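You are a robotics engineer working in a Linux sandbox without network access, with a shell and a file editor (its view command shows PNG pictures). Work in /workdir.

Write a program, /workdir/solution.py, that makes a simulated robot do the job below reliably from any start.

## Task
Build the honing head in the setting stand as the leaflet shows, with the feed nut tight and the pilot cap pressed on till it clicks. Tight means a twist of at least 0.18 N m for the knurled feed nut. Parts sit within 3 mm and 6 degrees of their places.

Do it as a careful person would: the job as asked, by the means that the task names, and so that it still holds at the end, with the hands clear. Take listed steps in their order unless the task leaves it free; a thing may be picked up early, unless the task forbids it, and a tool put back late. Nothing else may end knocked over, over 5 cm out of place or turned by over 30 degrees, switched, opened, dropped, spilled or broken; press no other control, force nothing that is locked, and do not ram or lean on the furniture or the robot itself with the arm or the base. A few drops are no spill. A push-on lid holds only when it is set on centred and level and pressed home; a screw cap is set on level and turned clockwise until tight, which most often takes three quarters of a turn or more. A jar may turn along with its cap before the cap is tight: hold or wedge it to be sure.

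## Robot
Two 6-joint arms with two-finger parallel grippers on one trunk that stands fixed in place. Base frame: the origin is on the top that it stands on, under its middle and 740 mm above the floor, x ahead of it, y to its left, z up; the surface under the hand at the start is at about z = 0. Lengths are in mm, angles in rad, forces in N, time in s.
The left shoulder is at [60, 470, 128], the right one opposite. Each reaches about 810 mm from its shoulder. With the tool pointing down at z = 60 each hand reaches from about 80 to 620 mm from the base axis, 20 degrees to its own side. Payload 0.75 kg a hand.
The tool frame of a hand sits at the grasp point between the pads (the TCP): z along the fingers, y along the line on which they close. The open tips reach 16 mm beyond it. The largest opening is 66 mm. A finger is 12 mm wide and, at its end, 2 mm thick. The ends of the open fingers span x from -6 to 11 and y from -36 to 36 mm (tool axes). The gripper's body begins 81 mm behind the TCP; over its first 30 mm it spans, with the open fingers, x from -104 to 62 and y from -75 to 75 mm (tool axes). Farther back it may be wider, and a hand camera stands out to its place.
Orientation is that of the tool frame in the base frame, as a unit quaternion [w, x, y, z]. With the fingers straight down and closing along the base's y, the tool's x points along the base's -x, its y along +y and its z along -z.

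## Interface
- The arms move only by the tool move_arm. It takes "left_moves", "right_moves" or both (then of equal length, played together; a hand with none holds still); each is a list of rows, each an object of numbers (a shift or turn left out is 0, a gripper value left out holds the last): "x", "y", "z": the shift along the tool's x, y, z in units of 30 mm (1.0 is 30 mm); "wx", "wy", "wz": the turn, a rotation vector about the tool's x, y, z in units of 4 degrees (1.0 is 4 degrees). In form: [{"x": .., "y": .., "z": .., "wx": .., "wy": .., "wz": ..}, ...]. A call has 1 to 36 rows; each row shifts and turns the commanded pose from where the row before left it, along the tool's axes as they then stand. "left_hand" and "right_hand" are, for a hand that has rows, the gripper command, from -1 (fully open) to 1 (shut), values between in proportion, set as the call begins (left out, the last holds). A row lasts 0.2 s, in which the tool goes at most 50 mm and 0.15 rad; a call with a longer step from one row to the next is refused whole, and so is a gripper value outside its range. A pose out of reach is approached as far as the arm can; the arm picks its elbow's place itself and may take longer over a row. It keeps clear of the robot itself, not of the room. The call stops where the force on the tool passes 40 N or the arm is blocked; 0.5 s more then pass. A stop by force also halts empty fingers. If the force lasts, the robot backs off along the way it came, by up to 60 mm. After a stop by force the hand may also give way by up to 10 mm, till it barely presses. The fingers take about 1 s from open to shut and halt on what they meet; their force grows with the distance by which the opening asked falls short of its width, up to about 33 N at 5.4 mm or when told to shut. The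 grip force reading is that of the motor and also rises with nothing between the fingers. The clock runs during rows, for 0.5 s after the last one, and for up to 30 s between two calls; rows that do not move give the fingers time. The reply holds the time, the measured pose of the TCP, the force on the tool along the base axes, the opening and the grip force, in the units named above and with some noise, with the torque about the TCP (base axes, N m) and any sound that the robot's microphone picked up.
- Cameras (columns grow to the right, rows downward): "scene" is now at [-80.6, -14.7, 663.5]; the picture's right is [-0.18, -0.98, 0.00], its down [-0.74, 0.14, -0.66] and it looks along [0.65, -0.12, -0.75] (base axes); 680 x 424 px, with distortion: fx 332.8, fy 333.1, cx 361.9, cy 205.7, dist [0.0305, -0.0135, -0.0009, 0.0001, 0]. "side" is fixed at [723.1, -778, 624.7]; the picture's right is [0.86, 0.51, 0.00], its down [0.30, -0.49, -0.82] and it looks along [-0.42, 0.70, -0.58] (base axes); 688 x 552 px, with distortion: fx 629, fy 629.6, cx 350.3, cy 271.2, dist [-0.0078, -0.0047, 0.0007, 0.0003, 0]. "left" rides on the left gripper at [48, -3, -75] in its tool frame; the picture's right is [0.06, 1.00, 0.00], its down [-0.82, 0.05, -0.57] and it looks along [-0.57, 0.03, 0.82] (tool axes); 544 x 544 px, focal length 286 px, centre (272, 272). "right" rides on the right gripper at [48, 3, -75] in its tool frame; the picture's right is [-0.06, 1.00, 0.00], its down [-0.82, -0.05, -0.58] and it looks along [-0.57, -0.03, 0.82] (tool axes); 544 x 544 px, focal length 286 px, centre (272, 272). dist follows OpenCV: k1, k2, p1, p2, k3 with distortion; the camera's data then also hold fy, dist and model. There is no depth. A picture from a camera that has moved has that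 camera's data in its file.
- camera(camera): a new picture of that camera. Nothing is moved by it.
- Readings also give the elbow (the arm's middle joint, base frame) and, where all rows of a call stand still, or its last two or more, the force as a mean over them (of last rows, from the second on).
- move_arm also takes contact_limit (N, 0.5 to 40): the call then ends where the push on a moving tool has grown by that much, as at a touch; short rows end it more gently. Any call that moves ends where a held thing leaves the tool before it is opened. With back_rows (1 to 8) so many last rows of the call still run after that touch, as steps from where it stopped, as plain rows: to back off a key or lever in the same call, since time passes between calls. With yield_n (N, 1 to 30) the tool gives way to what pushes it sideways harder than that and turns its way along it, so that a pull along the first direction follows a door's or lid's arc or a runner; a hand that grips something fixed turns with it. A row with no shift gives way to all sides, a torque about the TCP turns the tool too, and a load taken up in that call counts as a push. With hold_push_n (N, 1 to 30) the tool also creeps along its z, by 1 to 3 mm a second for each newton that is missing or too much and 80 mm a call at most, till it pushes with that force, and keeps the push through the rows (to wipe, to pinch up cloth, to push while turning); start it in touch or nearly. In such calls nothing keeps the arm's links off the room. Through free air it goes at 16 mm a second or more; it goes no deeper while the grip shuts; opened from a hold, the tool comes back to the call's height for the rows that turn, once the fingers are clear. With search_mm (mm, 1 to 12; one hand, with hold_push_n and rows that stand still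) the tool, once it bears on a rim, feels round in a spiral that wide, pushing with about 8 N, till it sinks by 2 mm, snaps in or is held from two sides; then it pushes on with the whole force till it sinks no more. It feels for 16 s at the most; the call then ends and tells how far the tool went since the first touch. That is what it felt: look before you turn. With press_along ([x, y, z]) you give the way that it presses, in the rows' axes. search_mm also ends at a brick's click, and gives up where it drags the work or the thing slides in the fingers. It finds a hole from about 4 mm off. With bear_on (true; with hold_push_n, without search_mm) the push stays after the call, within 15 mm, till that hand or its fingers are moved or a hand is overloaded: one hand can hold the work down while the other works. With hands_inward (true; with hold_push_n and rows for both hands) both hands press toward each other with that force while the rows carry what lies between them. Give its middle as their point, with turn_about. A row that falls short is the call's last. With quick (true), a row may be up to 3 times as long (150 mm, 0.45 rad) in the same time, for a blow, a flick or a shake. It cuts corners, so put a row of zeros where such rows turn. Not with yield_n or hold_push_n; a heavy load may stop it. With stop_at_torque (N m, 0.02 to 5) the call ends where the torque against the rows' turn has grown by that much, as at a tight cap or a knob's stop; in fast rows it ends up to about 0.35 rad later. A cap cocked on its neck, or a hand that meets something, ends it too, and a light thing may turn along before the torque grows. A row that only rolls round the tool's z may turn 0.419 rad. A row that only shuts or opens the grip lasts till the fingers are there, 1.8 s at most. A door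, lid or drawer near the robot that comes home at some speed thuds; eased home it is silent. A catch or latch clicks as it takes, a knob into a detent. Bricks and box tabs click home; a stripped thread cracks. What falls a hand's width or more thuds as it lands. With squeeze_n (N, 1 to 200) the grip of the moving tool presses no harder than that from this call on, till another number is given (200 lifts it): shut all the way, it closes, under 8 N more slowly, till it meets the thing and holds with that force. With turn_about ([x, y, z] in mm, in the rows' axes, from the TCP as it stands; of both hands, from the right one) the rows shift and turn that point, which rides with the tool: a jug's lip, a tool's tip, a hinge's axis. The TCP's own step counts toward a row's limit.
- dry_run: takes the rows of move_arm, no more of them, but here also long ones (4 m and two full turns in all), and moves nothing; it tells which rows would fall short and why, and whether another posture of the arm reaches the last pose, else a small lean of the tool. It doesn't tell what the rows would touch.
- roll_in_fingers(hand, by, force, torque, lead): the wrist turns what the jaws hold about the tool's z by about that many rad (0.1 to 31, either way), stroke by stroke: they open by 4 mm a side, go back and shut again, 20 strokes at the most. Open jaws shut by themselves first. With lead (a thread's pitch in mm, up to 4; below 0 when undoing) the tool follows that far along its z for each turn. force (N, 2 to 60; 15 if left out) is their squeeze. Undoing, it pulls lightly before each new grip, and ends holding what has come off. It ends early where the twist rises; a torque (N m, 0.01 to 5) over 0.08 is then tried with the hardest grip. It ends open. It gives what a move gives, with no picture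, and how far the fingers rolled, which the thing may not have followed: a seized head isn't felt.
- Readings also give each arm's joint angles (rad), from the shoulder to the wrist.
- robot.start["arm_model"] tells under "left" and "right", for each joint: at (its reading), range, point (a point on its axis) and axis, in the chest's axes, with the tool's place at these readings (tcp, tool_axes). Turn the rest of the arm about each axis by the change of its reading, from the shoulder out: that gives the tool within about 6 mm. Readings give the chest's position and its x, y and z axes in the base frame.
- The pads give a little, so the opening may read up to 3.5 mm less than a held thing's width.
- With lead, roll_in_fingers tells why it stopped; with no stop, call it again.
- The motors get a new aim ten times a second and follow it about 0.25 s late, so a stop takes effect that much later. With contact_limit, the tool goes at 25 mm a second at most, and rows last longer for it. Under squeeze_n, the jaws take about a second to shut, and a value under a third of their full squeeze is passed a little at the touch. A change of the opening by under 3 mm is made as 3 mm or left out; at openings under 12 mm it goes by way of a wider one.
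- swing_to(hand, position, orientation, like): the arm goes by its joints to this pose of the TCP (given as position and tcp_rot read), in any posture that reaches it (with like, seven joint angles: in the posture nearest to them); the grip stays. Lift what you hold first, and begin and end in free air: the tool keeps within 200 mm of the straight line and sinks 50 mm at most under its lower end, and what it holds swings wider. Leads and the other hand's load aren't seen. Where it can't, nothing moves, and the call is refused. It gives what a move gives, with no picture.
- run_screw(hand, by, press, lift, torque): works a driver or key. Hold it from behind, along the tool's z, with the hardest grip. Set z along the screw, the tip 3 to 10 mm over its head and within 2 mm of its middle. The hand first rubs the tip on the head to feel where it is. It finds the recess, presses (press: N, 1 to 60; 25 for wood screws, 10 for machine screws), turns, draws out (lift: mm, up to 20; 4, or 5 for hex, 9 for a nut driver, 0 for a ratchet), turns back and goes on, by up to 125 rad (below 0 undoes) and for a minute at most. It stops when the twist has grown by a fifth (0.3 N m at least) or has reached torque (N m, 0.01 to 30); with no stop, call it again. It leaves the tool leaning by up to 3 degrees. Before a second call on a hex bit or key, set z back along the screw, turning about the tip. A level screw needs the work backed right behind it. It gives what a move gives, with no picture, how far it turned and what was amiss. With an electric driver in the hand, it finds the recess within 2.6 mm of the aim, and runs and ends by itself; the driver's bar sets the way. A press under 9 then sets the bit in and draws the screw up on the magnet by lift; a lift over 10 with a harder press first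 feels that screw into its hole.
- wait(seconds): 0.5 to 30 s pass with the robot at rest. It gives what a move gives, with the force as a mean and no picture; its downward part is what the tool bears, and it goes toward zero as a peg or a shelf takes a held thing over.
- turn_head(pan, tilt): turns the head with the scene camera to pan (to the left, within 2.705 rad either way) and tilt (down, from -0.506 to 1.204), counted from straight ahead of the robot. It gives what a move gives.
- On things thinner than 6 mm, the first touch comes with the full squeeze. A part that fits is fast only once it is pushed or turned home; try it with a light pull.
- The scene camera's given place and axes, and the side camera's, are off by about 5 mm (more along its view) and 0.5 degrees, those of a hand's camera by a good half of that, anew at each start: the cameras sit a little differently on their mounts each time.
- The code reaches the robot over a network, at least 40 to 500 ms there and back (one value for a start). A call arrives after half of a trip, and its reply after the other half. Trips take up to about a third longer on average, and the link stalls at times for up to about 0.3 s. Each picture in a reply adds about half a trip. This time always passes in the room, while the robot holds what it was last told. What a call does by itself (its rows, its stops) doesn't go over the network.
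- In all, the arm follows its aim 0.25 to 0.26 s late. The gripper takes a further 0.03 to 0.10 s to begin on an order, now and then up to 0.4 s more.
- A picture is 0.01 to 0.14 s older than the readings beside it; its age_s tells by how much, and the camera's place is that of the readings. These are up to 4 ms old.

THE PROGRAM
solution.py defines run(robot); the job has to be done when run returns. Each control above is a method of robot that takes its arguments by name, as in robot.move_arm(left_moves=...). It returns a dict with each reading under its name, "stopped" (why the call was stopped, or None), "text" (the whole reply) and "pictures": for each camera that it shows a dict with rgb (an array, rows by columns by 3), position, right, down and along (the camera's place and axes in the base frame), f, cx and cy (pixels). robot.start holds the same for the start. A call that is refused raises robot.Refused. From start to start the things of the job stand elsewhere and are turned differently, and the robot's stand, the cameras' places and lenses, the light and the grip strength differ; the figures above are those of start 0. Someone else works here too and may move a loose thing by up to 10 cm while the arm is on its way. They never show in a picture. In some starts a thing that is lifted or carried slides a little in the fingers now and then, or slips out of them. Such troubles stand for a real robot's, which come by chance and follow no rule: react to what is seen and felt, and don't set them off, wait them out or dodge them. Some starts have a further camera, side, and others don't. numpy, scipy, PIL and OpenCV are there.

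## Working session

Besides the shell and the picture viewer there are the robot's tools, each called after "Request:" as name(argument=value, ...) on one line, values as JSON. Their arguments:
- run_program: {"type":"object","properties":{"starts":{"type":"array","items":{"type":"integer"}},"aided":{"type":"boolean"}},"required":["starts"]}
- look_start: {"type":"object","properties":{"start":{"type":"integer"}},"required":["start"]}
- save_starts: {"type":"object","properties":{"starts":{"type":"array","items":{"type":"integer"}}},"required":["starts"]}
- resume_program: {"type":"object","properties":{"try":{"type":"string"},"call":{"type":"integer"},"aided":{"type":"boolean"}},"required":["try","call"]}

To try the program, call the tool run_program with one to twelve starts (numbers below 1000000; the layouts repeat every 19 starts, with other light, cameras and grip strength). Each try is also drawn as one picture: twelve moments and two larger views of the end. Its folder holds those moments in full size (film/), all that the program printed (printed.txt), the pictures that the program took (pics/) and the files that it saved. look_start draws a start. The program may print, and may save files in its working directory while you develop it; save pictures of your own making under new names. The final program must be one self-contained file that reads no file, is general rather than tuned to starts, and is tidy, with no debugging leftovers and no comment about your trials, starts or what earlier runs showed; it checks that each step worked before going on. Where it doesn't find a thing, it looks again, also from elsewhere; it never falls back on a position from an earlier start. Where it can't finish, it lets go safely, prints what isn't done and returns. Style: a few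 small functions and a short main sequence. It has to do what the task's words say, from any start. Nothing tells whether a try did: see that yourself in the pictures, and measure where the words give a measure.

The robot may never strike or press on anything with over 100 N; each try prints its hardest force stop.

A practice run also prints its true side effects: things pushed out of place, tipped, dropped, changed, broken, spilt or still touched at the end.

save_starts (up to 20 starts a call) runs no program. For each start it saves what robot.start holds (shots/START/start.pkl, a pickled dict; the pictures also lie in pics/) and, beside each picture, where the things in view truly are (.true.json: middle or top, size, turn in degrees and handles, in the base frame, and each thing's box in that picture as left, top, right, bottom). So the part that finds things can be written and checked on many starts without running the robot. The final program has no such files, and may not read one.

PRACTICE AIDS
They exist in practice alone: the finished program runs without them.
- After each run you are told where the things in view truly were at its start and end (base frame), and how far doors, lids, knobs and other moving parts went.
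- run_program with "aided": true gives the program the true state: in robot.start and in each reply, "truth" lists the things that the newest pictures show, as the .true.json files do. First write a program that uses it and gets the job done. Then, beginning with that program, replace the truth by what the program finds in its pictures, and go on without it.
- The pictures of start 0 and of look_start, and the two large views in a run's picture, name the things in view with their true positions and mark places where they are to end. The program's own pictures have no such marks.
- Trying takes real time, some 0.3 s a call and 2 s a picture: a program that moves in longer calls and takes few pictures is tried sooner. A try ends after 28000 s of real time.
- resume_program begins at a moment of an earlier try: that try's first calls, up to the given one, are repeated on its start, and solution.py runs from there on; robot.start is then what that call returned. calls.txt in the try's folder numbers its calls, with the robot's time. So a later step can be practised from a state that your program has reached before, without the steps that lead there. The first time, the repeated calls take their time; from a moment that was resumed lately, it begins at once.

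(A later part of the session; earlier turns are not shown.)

```bash
cd /workdir/dev; cp -r src src_025; wc -l src/*; cat lg.sh; ./lg.sh 25 115 | tail -60
```

```text
   96 src/a_math.py
  319 src/b_shapes.py
  189 src/c_vision.py
  223 src/d_arm.py
   69 src/e_calib.py
  130 src/f_cell.py
  184 src/g_plan.py
   73 src/h0_colour.py
  240 src/h_find.py
  267 src/i_steps.py
   60 src/j_main.py
 1850 total
#!/bin/bash
grep -v "   fit\|glide\|travel\|lower\|sight\|grip\|TRUTH\|stance\|^spotted\|^mount\|== trouble\|   roll\|   press" /workdir/runs/$(printf %03d $1)_start$2/log.txt | sed 's/ cpu.*//' | cut -c1-${W:-140}
== finding the things | call 25 t 41.90
measured body 0.89 [186.9  111.23  77.94] [-0. -0.  1.] None
grasp body right 1.01 [-0.1   0.18 -0.98] 42 to stand
   confirm 0.67 0.71
== body picked | call 43 t 71.50
measured body 0.87 [265.21 -95.38  93.84] [-0.  0.  1.] stand
== setting in the body | call 63 t 96.20
measured stone 0.88 [234.31 169.42  37.16] [-0.01 -0.    1.  ] rack
grasp stone left 1.54 [ 0.71  0.   -0.7 ] 11.80 to body
   confirm 0.80 0.67
== stone picked | call 78 t 127.80
measured stone 0.68 [265.17 -78.42  79.42] [-0.   -0.01  1.  ] stand
== setting in the stone | call 94 t 147.20
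measured stone 0.94 [234.08 218.82  37.05] [-0.  0.  1.] rack
grasp stone left 1.86 [-0.7  -0.   -0.71] 11.80 to body
   confirm 0.79 0.40
== stone picked | call 108 t 177.10
   SLIPPED
measured stone 0.78 [ 265.22 -113.66   79.31] [0. 0. 1.] stand
== setting in the stone | call 131 t 205.20
measured stone 0.91 [234.6   68.47  37.21] [-0. -0.  1.] rack
grasp stone right 3.12 [ 0.5   0.   -0.86] 11.80 to body
   confirm 0.72 0.59
   SLIPPED
== stone picked | call 146 t 236.80
   SLIPPED
== BLOCKED | call 161 t 260.40
   SLIPPED
== BLOCKED | call 177 t 276.00
== again | call 200 t 298.00
measured stone 0.62 [335.   -94.95  11.37] [ 0.94 -0.28 -0.2 ] None
measured cap 0.79 [ 304.1  -211.62    9.01] [0. 0. 1.] None
measured nut 0.86 [374.26 -26.64   6.99] [0. 0. 1.] None
== TROUBLE no grasp fits it | call 228 t 371.60
measured stone 0.57 [335.25 -94.03  10.79] [-0.94  0.28  0.21] None
== TROUBLE no grasp fits it | call 238 t 400.60
measured stone 0.55 [335.61 -94.68  10.18] [-0.94  0.28  0.2 ] None
== TROUBLE no grasp fits it | call 248 t 427.30
measured stone 0.54 [335.01 -94.61  10.5 ] [ 0.94 -0.28 -0.2 ] None
== TROUBLE no grasp fits it | call 258 t 454.70
measured stone 0.48 [335.06 -94.83  10.17] [ 0.94 -0.28 -0.2 ] None
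== TROUBLE no grasp fits it | call 268 t 480.20
measured stone 0.50 [335.03 -94.8   10.57] [ 0.94 -0.28 -0.2 ] None
== TROUBLE no grasp fits it | call 278 t 507.30
measured stone 0.61 [335.31 -94.58  10.52] [-0.94  0.28  0.21] None
== TROUBLE no grasp fits it | call 286 t 533.90
measured stone 0.54 [335.2  -94.67  10.8 ] [ 0.94 -0.28 -0.2 ] None
== TROUBLE no grasp fits it | call 294 t 559.40
measured stone 0.58 [335.42 -94.23  10.31] [-0.94  0.28  0.2 ] None
== TROUBLE no grasp fits it | call 302 t 586.50
== letting go | call 302 t 586.50
== withdrawing | call 303 t 598.50
```

```bash
cd /workdir/dev; cat src/a_math.py src/b_shapes.py src/c_vision.py
```

```text
"""Builds the honing head in the setting stand.

The hand cameras are calibrated on the fingers and the arms' joint offsets on the fixtures. Every part is then
found by fitting its edges in a picture, picked up, measured again in the fingers, set in place and checked.
Lengths are in mm and angles in rad; poses are 4 x 4 matrices in the base frame unless their name says otherwise.
"""
import functools
import itertools

import cv2
import numpy as np
from scipy.optimize import linear_sum_assignment
from scipy.spatial import ConvexHull, cKDTree
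from scipy.spatial.transform import Rotation

cv2.setNumThreads(1)
DEG = np.pi / 180
RANDOM = np.random.default_rng(0)


class Failed(Exception):
    """A step did not work."""


# ---------------------------------------------------------------- poses

def frame(position=(0, 0, 0), turn=(0, 0, 0)):
    """The pose with this position and this rotation vector."""
    pose = np.eye(4)
    pose[:3, :3] = cv2.Rodrigues(np.array(turn, float))[0]
    pose[:3, 3] = position
    return pose


def shift(x=0, y=0, z=0):
    return frame((x, y, z))


def spin(angle):
    return frame(turn=(0, 0, angle))


def pitch(angle):
    return frame(turn=(0, angle, 0))


def twist(vector):
    return frame(vector[:3], vector[3:])


def untwist(pose):
    return np.concatenate([pose[:3, 3], cv2.Rodrigues(pose[:3, :3])[0].ravel()])


def inv(pose):
    result = np.eye(4)
    result[:3, :3] = pose[:3, :3].T
    result[:3, 3] = -pose[:3, 3] @ pose[:3, :3]
    return result


def apply(pose, points):
    return np.asarray(points, float) @ pose[:3, :3].T + pose[:3, 3]


def level(pose):
    """The pose, stood upright on the table."""
    return shift(*pose[:2, 3]) @ spin(np.arctan2(pose[1, 0], pose[0, 0]))


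def norm(vectors):
    return np.linalg.norm(vectors, axis=-1)


def first(items):
    return items[0]


def spread(x, y, z, rx, ry, rz):
    """The covariance of a pose from its standard deviations in mm and degrees."""
    return np.diag(np.square([x, y, z, rx * DEG, ry * DEG, rz * DEG]))


def carry_over(cov, pose):
    """A pose covariance given in some frame, seen from the frame that has this pose in it."""
    back = inv(pose)
    turn = back[:3, :3]
    adjoint = np.block([[turn, np.cross(back[:3, 3], turn.T).T], [np.zeros((3, 3)), turn]])
    return adjoint @ cov @ adjoint.T


def slopes_of(function, at):
    """How the pose function(at) moves, in its own frame, with each of its arguments."""
    back = inv(function(at))
    return np.array([untwist(back @ function(at + 1e-3 * step)) / 1e-3 for step in np.eye(len(at))]).T


# ---------------------------------------------------------------- shapes

class Shape:
    """What a camera sees of a thing (edges and round flanks) and the room it takes (convex solids)."""

    def __init__(self, spacing):
        self.spacing = spacing
        self.points, self.tangents = np.zeros((0, 3)), np.zeros((0, 3))
        self.flanks, self.hulls, self.planes = [], [], []

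    def steps(self, length, least=1):
        count = max(least, round(length / self.spacing))
        return (np.arange(count) + 0.5) / count

    def add(self, points, tangents):
        self.points, self.tangents = np.vstack([self.points, points]), np.vstack([self.tangents, tangents])
        return self

    def line(self, a, b):
        a, b = np.array(a, float), np.array(b, float)
        length = norm(b - a)
        along = 0.5 + self.steps(length - 1)[:, None] * (length - 1)
        return self.add(a + along * (b - a) / length, np.tile((b - a) / length, (len(along), 1)))

    def chain(self, corners, z):
        for a, b in zip(corners, corners[1:]):
            self.line((*a, z), (*b, z))
        return self

    def rectangle(self, x0, x1, y0, y1, z):
        return self.chain([(x0, y0), (x1, y0), (x1, y1), (x0, y1), (x0, y0)], z)

    def ring(self, radius, z, at=(0, 0), start=0, end=2 * np.pi):
        angles = start + self.steps(radius * (end - start), 6) * (end - start)
        cos, sin = np.cos(angles), np.sin(angles)
        return self.add(np.c_[cos, sin, 0 * cos] * radius + (*at, z), np.c_[-sin, cos, 0 * cos])

    def flank(self, a, b, radius_a, radius_b):
        a, b = np.array(a, float), np.array(b, float)
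        length = norm(b - a)
        self.flanks.append((a, (b - a) / length, radius_a, (radius_b - radius_a) / length, self.steps(length) * length))
        return self

    def solid(self, corners):
        self.hulls.append(np.array(corners, float))
        self.planes.append(np.unique(ConvexHull(corners).equations.round(5), axis=0))
        return self

    def box(self, x0, x1, y0, y1, z0, z1, edges="top foot sides"):
        for name, z in (("top", z1), ("foot", z0)):
            if name in edges:
                self.rectangle(x0, x1, y0, y1, z)
        if "sides" in edges:
            for x, y in itertools.product((x0, x1), (y0, y1)):
                self.line((x, y, z0), (x, y, z1))
        return self.solid(list(itertools.product((x0, x1), (y0, y1), (z0, z1))))

    def rod(self, r0, r1, z0, z1, edges="top foot sides", at=(0, 0)):
        for name, radius, z in (("top", r1, z1), ("foot", r0, z0)):
            if name in edges:
                self.ring(radius, z, at)
        if "sides" in edges:
            self.flank((*at, z0), (*at, z1), r0, r1)
        return self.solid([(at[0] + radius * np.cos(angle), at[1] + radius * np.sin(angle), z)
                           for radius, z in ((r0, z0), (r1, z1)) for angle in np.arange(20) * np.pi / 10])

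    def corners(self):
        return np.vstack(self.hulls)

    def middle(self):
        return (self.corners.min(0) + self.corners.max(0)) / 2

    def balls(self):
        """Middles and radii of balls that hold the solids."""
        middles = np.array([(hull.min(0) + hull.max(0)) / 2 for hull in self.hulls])
        return middles, np.array([norm(hull - middle).max() for hull, middle in zip(self.hulls, middles)])

    def skins(self):
        """Points on the faces of each solid; the first solid bears the thing's colour."""
        skins = []
        for faces in (hull[ConvexHull(hull).simplices] for hull in self.hulls):
            areas = norm(np.cross(faces[:, 1] - faces[:, 0], faces[:, 2] - faces[:, 0]))
            skins.append((RANDOM.dirichlet((1, 1, 1), (200, 1)) @ RANDOM.choice(faces, 200, p=areas / areas.sum()))[:, 0])
        return skins

    def outline(self, eye):
        """The edges and the flanks' outlines as seen from the eye, with their directions."""
        points, tangents = [self.points], [self.tangents]
        for foot, axis, radius, taper, along in self.flanks:
            height = (eye - foot) @ axis
            out = eye - foot - height * axis
            distance = max(norm(out), 1e-6)
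            cos = np.clip((radius + taper * height) / distance, -1, 1)
            for side in (1, -1):
                normal = (cos * out + side * np.sqrt(1 - cos ** 2) * np.cross(axis, out)) / distance
                points.append(foot + normal * radius + along[:, None] * (axis + taper * normal))
                tangents.append(np.tile((axis + taper * normal) * (abs(cos) < 0.97), (len(along), 1)))
        return np.vstack(points), np.vstack(tangents)

    def hides(self, points, eye, grown):
        """Which points the solids, grown by so much, hide from the eye."""
        hidden = np.zeros(len(points), bool)
        rays = eye - points
        for planes, middle, radius in zip(self.planes, *self.balls):
            near = np.flatnonzero(norm(np.cross(middle - points, rays)) < (radius + 2) * norm(rays))
            if len(near):
                rate = rays[near] @ planes[:, :3].T + 1e-9
                cut = -(points[near] @ planes[:, :3].T + planes[:, 3] - grown) / rate
                enters, leaves = np.where(rate < 0, cut, 0).max(1), np.where(rate > 0, cut, 1).min(1)
                hidden[near] |= np.maximum(enters, 0) < np.minimum(leaves, 1)
        return hidden

    def gap(self, points, radii, within=30):
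        """The least distance of these balls from the solids, counted up to `within`."""
        least = within
        for planes, middle, radius in zip(self.planes, *self.balls):
            near = norm(points - middle) < radius + radii + least
            if near.any():
                least = min(least, ((points[near] @ planes[:, :3].T + planes[:, 3]).max(1) - radii[near]).min())
        return least


def stand_shape():
    shape = Shape(2).box(-24, 24, -24, 24, 16, 42).rectangle(-9.8, 9.8, -9.8, 9.8, 42)
    corners = [(-47, -57), (47, -57), (47, 57), (-47, 57)]
    for a, b in zip(corners, corners[1:] + corners[:1]):
        shape.flank((*a, 13), (*b, 13), 3, 3).flank((*a, 5), (*b, 5), 3, 3)
    rounding = np.array([way for way in itertools.product((-1, 0, 1), repeat=3) if any(way)])
    shape.solid(np.vstack([3 * rounding / norm(rounding)[:, None] + (*a, z) for a in corners for z in (5, 13)]))
    for bolt in itertools.product((-37, 37), (-47, 47)):
        shape.ring(6, 17.2, bolt).rod(4.5, 4.5, 16, 21.2, "", bolt)
    return shape


def bolted(shape, ear, start, end):
    """Adds the two ears by which a fixture is bolted down."""
    for side in (1, -1):
        shape.box(-ear, ear, side * start, side * end, 0, 3.5, "top")
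    return shape


def rack_shape():
    shape = bolted(Shape(2.5).box(-20, 20, -100, 100, 0, 26), 11.8, 100, 122.6)
    for y in POCKETS:
        shape.rectangle(-7, 7, y - 7, y + 7, 26)
    return shape.ring(4.2, 6.7, (0, 112)).ring(4.2, 6.7, (0, -112))


def holder_shape():
    shape = Shape(2.5).box(-35, 35, -35, 35, 0, 6).box(-18, 18, -18, 18, 6, 32)
    return bolted(shape, 11.8, 35, 58)


def strip_shape():
    shape = bolted(Shape(2.5).box(-18, 18, -85, 85, 0, 6), 11.8, 85, 108)
    shape.rod(8, 8, 6, 18, "foot sides", (0, -60)).rod(3, 3, 18, 24, "", (0, -60))
    return shape.rod(3.5, 3.5, 6, 18, "top sides").rod(3.5, 3.5, 6, 18, "top sides", (0, 60))


def leaflet_shape():
    shape = Shape(8).chain([(-96, -210), (-96, 210)], 2).chain([(53, -210), (53, 210)], 265)
    shape.line((-96, 210, 2), (53, 210, 265)).line((-96, -210, 2), (53, -210, 265))
    return shape.solid([(x, y, z) for y in (-210, 210) for x, z in ((-96, 0), (-96, 2), (53, 265), (97, 0))])


def robot_shape():
    """The camera post and the feet of both arms, with the room that the robot keeps round them."""
    shape = Shape(10).rod(52, 52, 0, 70, "").box(-34, 34, -34, 34, 70, 110, "")
    shape.solid([(x + lean, y, z) for x in (-28, 28) for y in (-26, 26) for lean, z in ((0, 105), (-120, 500))])
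    for y in (470, -470):
        shape.rod(106, 106, 0, 12, "", (60, y)).rod(76, 76, 12, 170, "", (60, y)).box(-150, 0, y - 60, y + 60, 0, 75, "")
    return shape


def body_shape():
    shape = Shape(1.5).rod(21, 21, 26, 86, "foot sides").box(-8, 8, -8, 8, 0, 26, "foot sides").ring(9.65, 86)
    slot = np.array([(20.6, -3.83), (15.25, -3.83), (15.25, -6.3), (11.6, -6.3)])
    for quarter in np.arange(4) * np.pi / 2:
        corners = np.vstack([slot, slot[::-1] * (1, -1)]) @ spin(quarter)[:2, :2].T
        shape.chain(corners, 86).chain(corners[[0, -1]], 32.5)
        shape.ring(20.2, 86, start=quarter + 0.19, end=quarter + np.pi / 2 - 0.19)
        for corner in corners[[0, -1]]:
            shape.line((*corner, 32.5), (*corner, 86))
    return shape.rod(3.8, 3.8, 86, 121.5, "sides").rod(3.9, 3.9, 121.5, 136.5).rod(3, 3, 136.5, 156, "top sides")


def stone_shape():
    """A stone with its abrasive towards +x."""
    shape = Shape(1).box(0.14, 5.65, -3.5, 3.5, 0, 50.7, "")
    shape.box(-5.8, -2.85, -5.9, 5.9, 0, 62, "sides").box(-5.8, 0.3, -3.4, 3.4, 0, 62, "")
    for z, front in ((0, 5.65), (62, 0.14)):
        half = [(front, 3.4), (-2.85, 3.4), (-2.85, 5.9), (-5.8, 5.9)]
        shape.chain(half + [(x, -y) for x, y in half[::-1]] + half[:1], z)
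    for y in (3.5, -3.5):
        shape.line((5.65, y, 0), (5.65, y, 50.7))
    return shape.chain([(0.14, 3.5), (5.65, 3.5), (5.65, -3.5), (0.14, -3.5)], 50.7)


def ring_shape(radius, height, rim, bore):
    """A ring whose rounded upper rim and bore each show at a (radius, height)."""
    shape = Shape(1).rod(radius, rim[0], 0.5, rim[1]).rod(bore[0] - 1, bore[0] - 1, 0, height, "")
    return shape.ring(*bore).ring(bore[0], height - bore[1])


def cone_shape():
    shape = Shape(1).rod(8.4, 8.4, 18, 49.2, "top sides").rod(6.3, 8.3, 0, 18, "foot sides").rod(7.6, 7.6, 49, 50, "")
    return shape.ring(4.9, 50).ring(4.9, 0)


def cap_shape():
    return Shape(1).rod(9, 9, 0, 13.7).rod(9, 5, 13.7, 18, "top sides")


def finger_corners(opening, side):
    """The corners of one finger in the tool frame: four each at its tip, its knee and its root."""
    sections = ((-0.95, 9.04, 0, 1.3, 16), (-15.36, 16.91, 3.97, 19.5, -24), (-27, 27, 4, 22, -62))
    return np.array([(x, side * (opening / 2 + y), z) for x0, x1, y0, y1, z in sections
                     for x, y in ((x0, y0), (x1, y0), (x1, y1), (x0, y1))])


def fingers_shape(opening):
    shape = Shape(1)
    for side in (1, -1):
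        corners = finger_corners(opening, side)
        for a, b in ((0, 1), (0, 4), (2, 6), (1, 2)):
            shape.line(corners[a], corners[b])
        shape.solid(corners[:8]).solid(corners[4:])
    return shape


def grid(xs, ys, zs):
    return np.array(list(itertools.product(xs, ys, zs)), float)


@functools.lru_cache(maxsize=32)
def hand_balls(opening):
    """Middles and radii of balls that cover the hand, in the tool frame."""
    fingers = []
    for side in (1, -1):
        tip, knee, root = finger_corners(opening, side).reshape(3, 4, 3)
        for a, b, count in ((tip, knee, 11), (knee, root, 6)):
            for share in np.linspace(0, 1, count):
                section = a + share * (b - a)
                fingers += [section + part * (np.roll(section, 1, 0) - section) for part in (0, 1 / 3, 2 / 3)]
    groups = ((np.vstack(fingers), 0),
              (grid((-22, 0, 22), np.linspace(-66, 66, 11), (-90, -104)), 13),
              (grid((38, 52), (-8, 8), (-80, -95)), 16),
              (grid(np.linspace(-90, -45, 4), (-14, 14), np.linspace(-97, -160, 5)), 20),
              (grid((0,), (0,), (-130, -155, -180, -205)), 48))
    return np.vstack([points for points, _ in groups]), np.concatenate([[radius] * len(points) for points, radius in groups])


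POCKETS, POCKET_FLOOR, WALL = (-75, -25, 25, 75), 6, 445
SHAPES = {"table": Shape(1).box(-400, WALL - 25, -620, 620, -1, 0, ""),
          "stand": stand_shape(), "rack": rack_shape(), "holder": holder_shape(), "strip": strip_shape(),
          "leaflet": leaflet_shape(), "robot": robot_shape(), "body": body_shape(), "stone": stone_shape(),
          "cone": cone_shape(), "cup": ring_shape(22.5, 16, (22.5, 14.8), (9.7, 16)),
          "spring": ring_shape(8, 18, (7.9, 16.9), (5.5, 17.6)), "washer": ring_shape(12.8, 6, (13, 5.4), (4.5, 5.6)),
          "nut": ring_shape(15.9, 14, (15.5, 13.8), (5.3, 14)), "cap": cap_shape()}
FIXTURES = ("stand", "rack", "strip", "holder")
ROUND = ("cone", "cup", "spring", "washer", "nut", "cap")
SYMMETRY = {"body": 90, "stone": 360, **dict.fromkeys(FIXTURES, 180), **dict.fromkeys(ROUND, 15)}
LYING = {"stone": [(0, 5.8), (76, 4.9), (180, 5.65), (284, 4.9)],
         **{kind: [(roll, radius) for roll in range(0, 360, 15)]
            for kind, radius in (("body", 21), ("cone", 8.4), ("spring", 8), ("cap", 9))}}


def resting(kind, yaw=0, tilt=0, roll=0, height=None):
    """The pose of a thing that is turned like this (in degrees), with its middle so high over the origin."""
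    middle = SHAPES[kind].middle
    turn = spin(yaw * DEG) @ pitch(-tilt * DEG) @ spin(roll * DEG)
    return shift(z=middle[2] if height is None else height) @ turn @ shift(*-middle)


def upright_poses(kind):
    return [resting(kind, yaw) for yaw in range(-180, 180, 15) if -SYMMETRY[kind] <= 2 * yaw < SYMMETRY[kind]]


def lying_poses(kind):
    return [resting(kind, yaw, 90, roll, height) for roll, height in LYING.get(kind, ()) if roll < SYMMETRY[kind]
            for yaw in range(0, 360, 15)]


def leaning_poses(kind):
    """Poses in which one edge of a thing lies on something higher than what bears the other."""
    rolls = range(0, SYMMETRY[kind], 30 if kind == "body" else 90)
    poses = [resting(kind, yaw, tilt, roll, 0) for tilt in ((25, 50, 72, 108) if kind in LYING else (15, 35))
             for roll in rolls for yaw in range(0, 360, 20)]
    return [shift(z=-apply(pose, SHAPES[kind].corners)[:, 2].min()) @ pose for pose in poses]


class Thing:
    """A shape at a pose; `base` is the fixture that it is seated on, `exact` tells that a hand's camera has measured it."""

    def __init__(self, kind, pose, shape=None):
        self.kind, self.pose, self.shape = kind, pose, shape or SHAPES[kind]
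        self.base, self.exact = None, False

    def at(self, pose):
        return Thing(self.kind, pose, self.shape)

    @property
    def middle(self):
        return apply(self.pose, self.shape.middle)

    def in_sight(self, points, eye, others):
        """Which of these points of the thing neither it nor the others hide from the eye."""
        keep = np.arange(len(points))
        for other in [self, *others]:
            back = inv(other.pose)
            keep = keep[~other.shape.hides(apply(back @ self.pose, points[keep]), apply(back, eye), -0.12 if other is self else 0.7)]
        return keep


# ---------------------------------------------------------------- fitting shapes to pictures

class Fit:
    """A pose found in a picture, its information matrix and how well the edges agreed (0 to 1)."""

    def __init__(self, pose, info, score, count):
        self.pose, self.info, self.score, self.count = pose, info, score, count


class View:
    """A picture without distortion and the pose of its camera."""

    def __init__(self, picture):
        u, _, vt = np.linalg.svd(np.c_[picture["right"], picture["down"], picture["along"]])
        self.pose = frame(picture["position"])
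        self.pose[:3, :3] = u @ vt
        self.doubt = spread(4, 4, 6, 0.5, 0.5, 0.5)
        self.focal, self.centre = picture["f"], np.array([picture["cx"], picture["cy"]]) - 0.5
        self.image, self.size = np.asarray(picture["rgb"], np.float32), np.array(np.shape(picture["rgb"])[1::-1])
        if picture.get("dist") is not None:
            lens, ideal = (np.array([[self.focal, 0, self.centre[0]], [0, fy, self.centre[1]], [0, 0, 1]])
                           for fy in (picture.get("fy", self.focal), self.focal))
            maps = cv2.initUndistortRectifyMap(lens, np.asarray(picture["dist"], float), None, ideal, self.size, cv2.CV_32FC1)
            self.image = cv2.remap(self.image, *maps, cv2.INTER_LINEAR, borderMode=cv2.BORDER_REPLICATE)
        smooth = cv2.GaussianBlur(self.image, (0, 0), 0.6)
        self.dx, self.dy = cv2.Scharr(smooth, -1, 1, 0) / 32, cv2.Scharr(smooth, -1, 0, 1) / 32
        self.blockers, self.sighted = [], False

    def project(self, points, pose=np.eye(4)):
        seen = apply(inv(self.pose) @ pose, points)
        return seen[..., :2] / np.maximum(seen[..., 2:], 1e-3) * self.focal + self.centre

    def point_at(self, pixel, height):
        """The point at this height that is seen at the pixel."""
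        ray = self.pose[:3, :3] @ np.r_[(pixel - self.centre) / self.focal, 1]
        return self.pose[:3, 3] + ray * (height - self.pose[2, 3]) / min(ray[2], -1e-3)

    def silhouette(self, things, corner=(0, 0), size=None):
        """The pixels that these things cover, in a window of the picture."""
        mask = np.zeros((self.size if size is None else size)[::-1], np.uint8)
        for thing in things:
            for hull in thing.shape.hulls:
                seen = apply(inv(self.pose) @ thing.pose, hull)
                front, behind = seen[seen[:, 2] > 15, None], seen[seen[:, 2] <= 15]
                cuts = front + (behind - front) * (front[..., 2:] - 15) / (front[..., 2:] - behind[:, 2:])
                if len(front):
                    pixels = self.project(np.vstack([front[:, 0], cuts.reshape(-1, 3)]), self.pose) - corner
                    cv2.fillConvexPoly(mask, cv2.convexHull(np.round(8 * pixels).astype(np.int32)), 1, shift=3)
        return mask

    def balance(self, table, things):
        """Notes where the table shows, and each pixel's colour as compared with the bare table's."""
        self.on_table = self.silhouette([table])
        bare = self.on_table > self.silhouette(things + self.blockers)
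        logs = np.log(cv2.GaussianBlur(np.maximum(self.image, 0), (0, 0), 0.6) + 4)
        samples = logs[bare if bare.sum() > 200 else ~bare][::15]
        self.tones = logs - np.median(samples[samples[:, 1] >= np.percentile(samples[:, 1], 90) - 0.5], 0)

    def shows(self, point, margin=20):
        pixel = self.project(point)
        return (pixel > margin).all() and (pixel < self.size - margin).all()

    def scale_at(self, point):
        """Pixels to the mm at this point."""
        return self.focal / norm(point - self.pose[:3, 3])

    def slopes(self, points, pose, normals):
        """How far the points' pixels move along the normals with each step of the pose."""
        local = inv(self.pose) @ pose
        seen = apply(local, points)
        inward = -(normals * seen[:, :2]).sum(1) / seen[:, 2]
        moves = (np.c_[normals, inward] * self.focal / seen[:, 2:]) @ local[:3, :3]
        return np.hstack([moves, np.cross(points, moves)])

    def visible(self, thing, others):
        """The thing's edge points that can be seen and stand apart from each other, with their normals in the picture."""
        points, tangents = thing.shape.outline(apply(inv(thing.pose), self.pose[:3, 3]))
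        pixels, depth = self.project(points, thing.pose), apply(inv(self.pose) @ thing.pose, points)[:, 2]
        runs = self.project(points + 0.1 * tangents, thing.pose) - pixels
        normals = runs[:, ::-1] * (1, -1) / np.maximum(norm(runs), 1e-9)[:, None]
        keep = np.flatnonzero((depth > 20) & (norm(runs) * depth > 0.025 * self.focal)
                              & (pixels > 4).all(1) & (pixels < self.size - 5).all(1))
        keep = keep[thing.in_sight(points[keep], self.pose[:3, 3], [*others, *self.blockers])]
        a, b = keep[cKDTree(pixels[keep]).query_pairs(3.0, output_type="ndarray").T]
        apart = np.abs(((pixels[a] - pixels[b]) * normals[a]).sum(1))
        crowded = (apart > 0.6) & (apart < 1.8) & (np.abs((normals[a] * normals[b]).sum(1)) > 0.9)
        keep = np.setdiff1d(keep, np.r_[a[crowded], b[crowded]])
        return points[keep], normals[keep]

    def match(self, pixels, normals, width):
        """For each pixel, how far along its normal the best edge within about `width` lies, and its weight."""
        reach = np.ceil(2.5 * width + 1)
        offsets, rise = np.arange(-reach, reach + 0.1, 0.5), 0
        for side in (-1, 0, 1):
            at = (pixels + side * normals[:, ::-1] * (1, -1))[:, None] + normals[:, None] * offsets[:, None]
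            for image, part in ((self.dx, normals[:, :1, None]), (self.dy, normals[:, 1:, None])):
                rise = rise + cv2.remap(image, at.astype(np.float32), None, cv2.INTER_CUBIC) * part
        rise = np.sqrt((rise ** 2).mean(-1)) / 3
        middle = rise[:, 1:-1]
        peaks = (middle >= rise[:, :-2]) & (middle > rise[:, 2:]) & (middle > 1.5)
        merit = np.where(peaks, np.minimum(middle, 25) * np.exp(-0.5 * (offsets[1:-1] / width) ** 2), 0)
        rows, best = np.arange(len(pixels)), merit.argmax(1)
        a, b, c = (rise[rows, best + k] for k in range(3))
        misses = offsets[best + 1] + 0.25 * (a - c) / np.minimum(a - 2 * b + c, -1e-6)
        return misses, np.where(merit[rows, best] > 0, b / (b + 5), 0)

    def edge_maps(self):
        """How clearly each pixel lies on an edge, for eight directions of its normal."""
        xx, xy, yy = ((a * b).sum(-1) for a, b in ((self.dx, self.dx), (self.dx, self.dy), (self.dy, self.dy)))
        across = [np.sqrt(np.abs(xx * float(np.cos(a) ** 2) + xy * float(np.sin(2 * a)) + yy * float(np.sin(a) ** 2)))
                  for a in np.arange(8) * np.pi / 8]
        clear = (np.maximum(across[k] - across[k - 4], 0) for k in range(8))
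        return [cv2.copyMakeBorder(cv2.GaussianBlur(edge / (edge + 8), (0, 0), 1.2), *[MARGIN] * 4, cv2.BORDER_CONSTANT)
                for edge in clear]

    def votes(self, pixels, normals, reach):
        """How well these edge points fit for each shift of up to `reach` pixels."""
        bins = np.round(np.arctan2(normals[:, 1], normals[:, 0]) * 8 / np.pi).astype(int) % 8
        corners = np.clip(np.round(pixels).astype(int), 0, self.size - 1) + MARGIN - reach
        span = 2 * reach + 1
        return sum(self.edge_maps[k][y:y + span, x:x + span] for k, (x, y) in zip(bins, corners)) / len(bins)


MARGIN = 100


def refine(view, thing, expected, cov, others=(), widths=(3, 2, 1.5, 1, 1)):
    """Moves the thing onto the picture's edges, starting at its pose and drawn towards the expected one."""
    pose, prior = thing.pose, np.linalg.inv(cov)
    for step, width in enumerate(widths):
        if step % 2 == 0:
            points, normals = view.visible(thing.at(pose), others)
            if len(points) < 12:
                return Fit(pose, 0 * prior, 0, 0)
        misses, strengths = view.match(view.project(points, pose), normals, width)
        slopes = view.slopes(points, pose, normals)
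        weighted = slopes.T * strengths / (1 + (misses / (0.6 * width)) ** 2) / (3 * width ** 2)
        info = weighted @ slopes
        pose = pose @ twist(np.linalg.solve(info + prior, weighted @ misses + prior @ untwist(inv(pose) @ expected)))
    return Fit(pose, info, (strengths * np.exp(-0.5 * (misses / 0.7) ** 2)).mean(), len(points))


def doubt_in(view, pose):
    """How the doubt in the camera's place shows in the pose of something that it sees."""
    return carry_over(view.doubt, inv(view.pose) @ pose)


def surprise(pose, expected, cov):
    miss = untwist(inv(expected) @ pose)
    return miss @ np.linalg.solve(cov, miss)


def seeds(view, thing, expected, cov, others, samples):
    """Poses drawn round the thing's pose, each slid to where the picture's edges suit it best, with their merit."""
    points, normals = view.visible(thing, others)
    if len(points) < 12:
        return []
    points, normals = (array[::max(1, len(array) // 110)] for array in (points, normals))
    middle = points.mean(0)
    slopes = view.slopes(np.array([middle, middle]), thing.pose, np.eye(2))
    blur = slopes @ cov @ slopes.T + 4 * np.eye(2)
    slide = cov @ slopes.T @ np.linalg.inv(blur)
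    reach = int(min(3.5 * np.sqrt(blur.diagonal().max()), MARGIN))
    shifts = np.dstack(np.meshgrid(*[np.arange(-reach, reach + 1)] * 2))
    from_expected = shifts + view.project(middle, thing.pose) - view.project(middle, expected)
    cost = 0.003 * (from_expected @ np.linalg.inv(blur) * from_expected).sum(-1)
    found = []
    for index, draw in enumerate(RANDOM.multivariate_normal(np.zeros(6), cov, samples)):
        draw = (draw - slide @ slopes @ draw) * (index > 0)
        merit = view.votes(view.project(points, thing.pose @ twist(draw)), normals, reach) - cost
        best = np.unravel_index(merit.argmax(), merit.shape)
        found.append((merit[best], thing.pose @ twist(draw + slide @ shifts[best]), expected))
    return found


def locate(view, thing, cov, others=(), guesses=None, samples=10):
    """The best fit of a thing that is near its pose, or near one of the guesses, within this covariance."""
    found = [seed for guess in guesses or [thing.pose] for seed in seeds(view, thing.at(guess), guess, cov, others, samples)]
    best = Fit(thing.pose, np.zeros((6, 6)), 0, 0)
    for _, pose, expected in sorted(found, key=lambda seed: -seed[0])[:3]:
        closer = seeds(view, thing.at(pose), pose, cov / 6, others, samples) or [(0, pose)]
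        fit = refine(view, thing.at(max(closer, key=lambda seed: seed[0])[1]), expected, cov, others, (4, 3, 2, 1.5, 1, 1, 1))
        fit.score -= 0.002 * surprise(fit.pose, expected, cov)
        best = max(best, fit, key=lambda each: each.score)
    record(view, thing, cov, others, guesses, best)  #DBG
    return best
```

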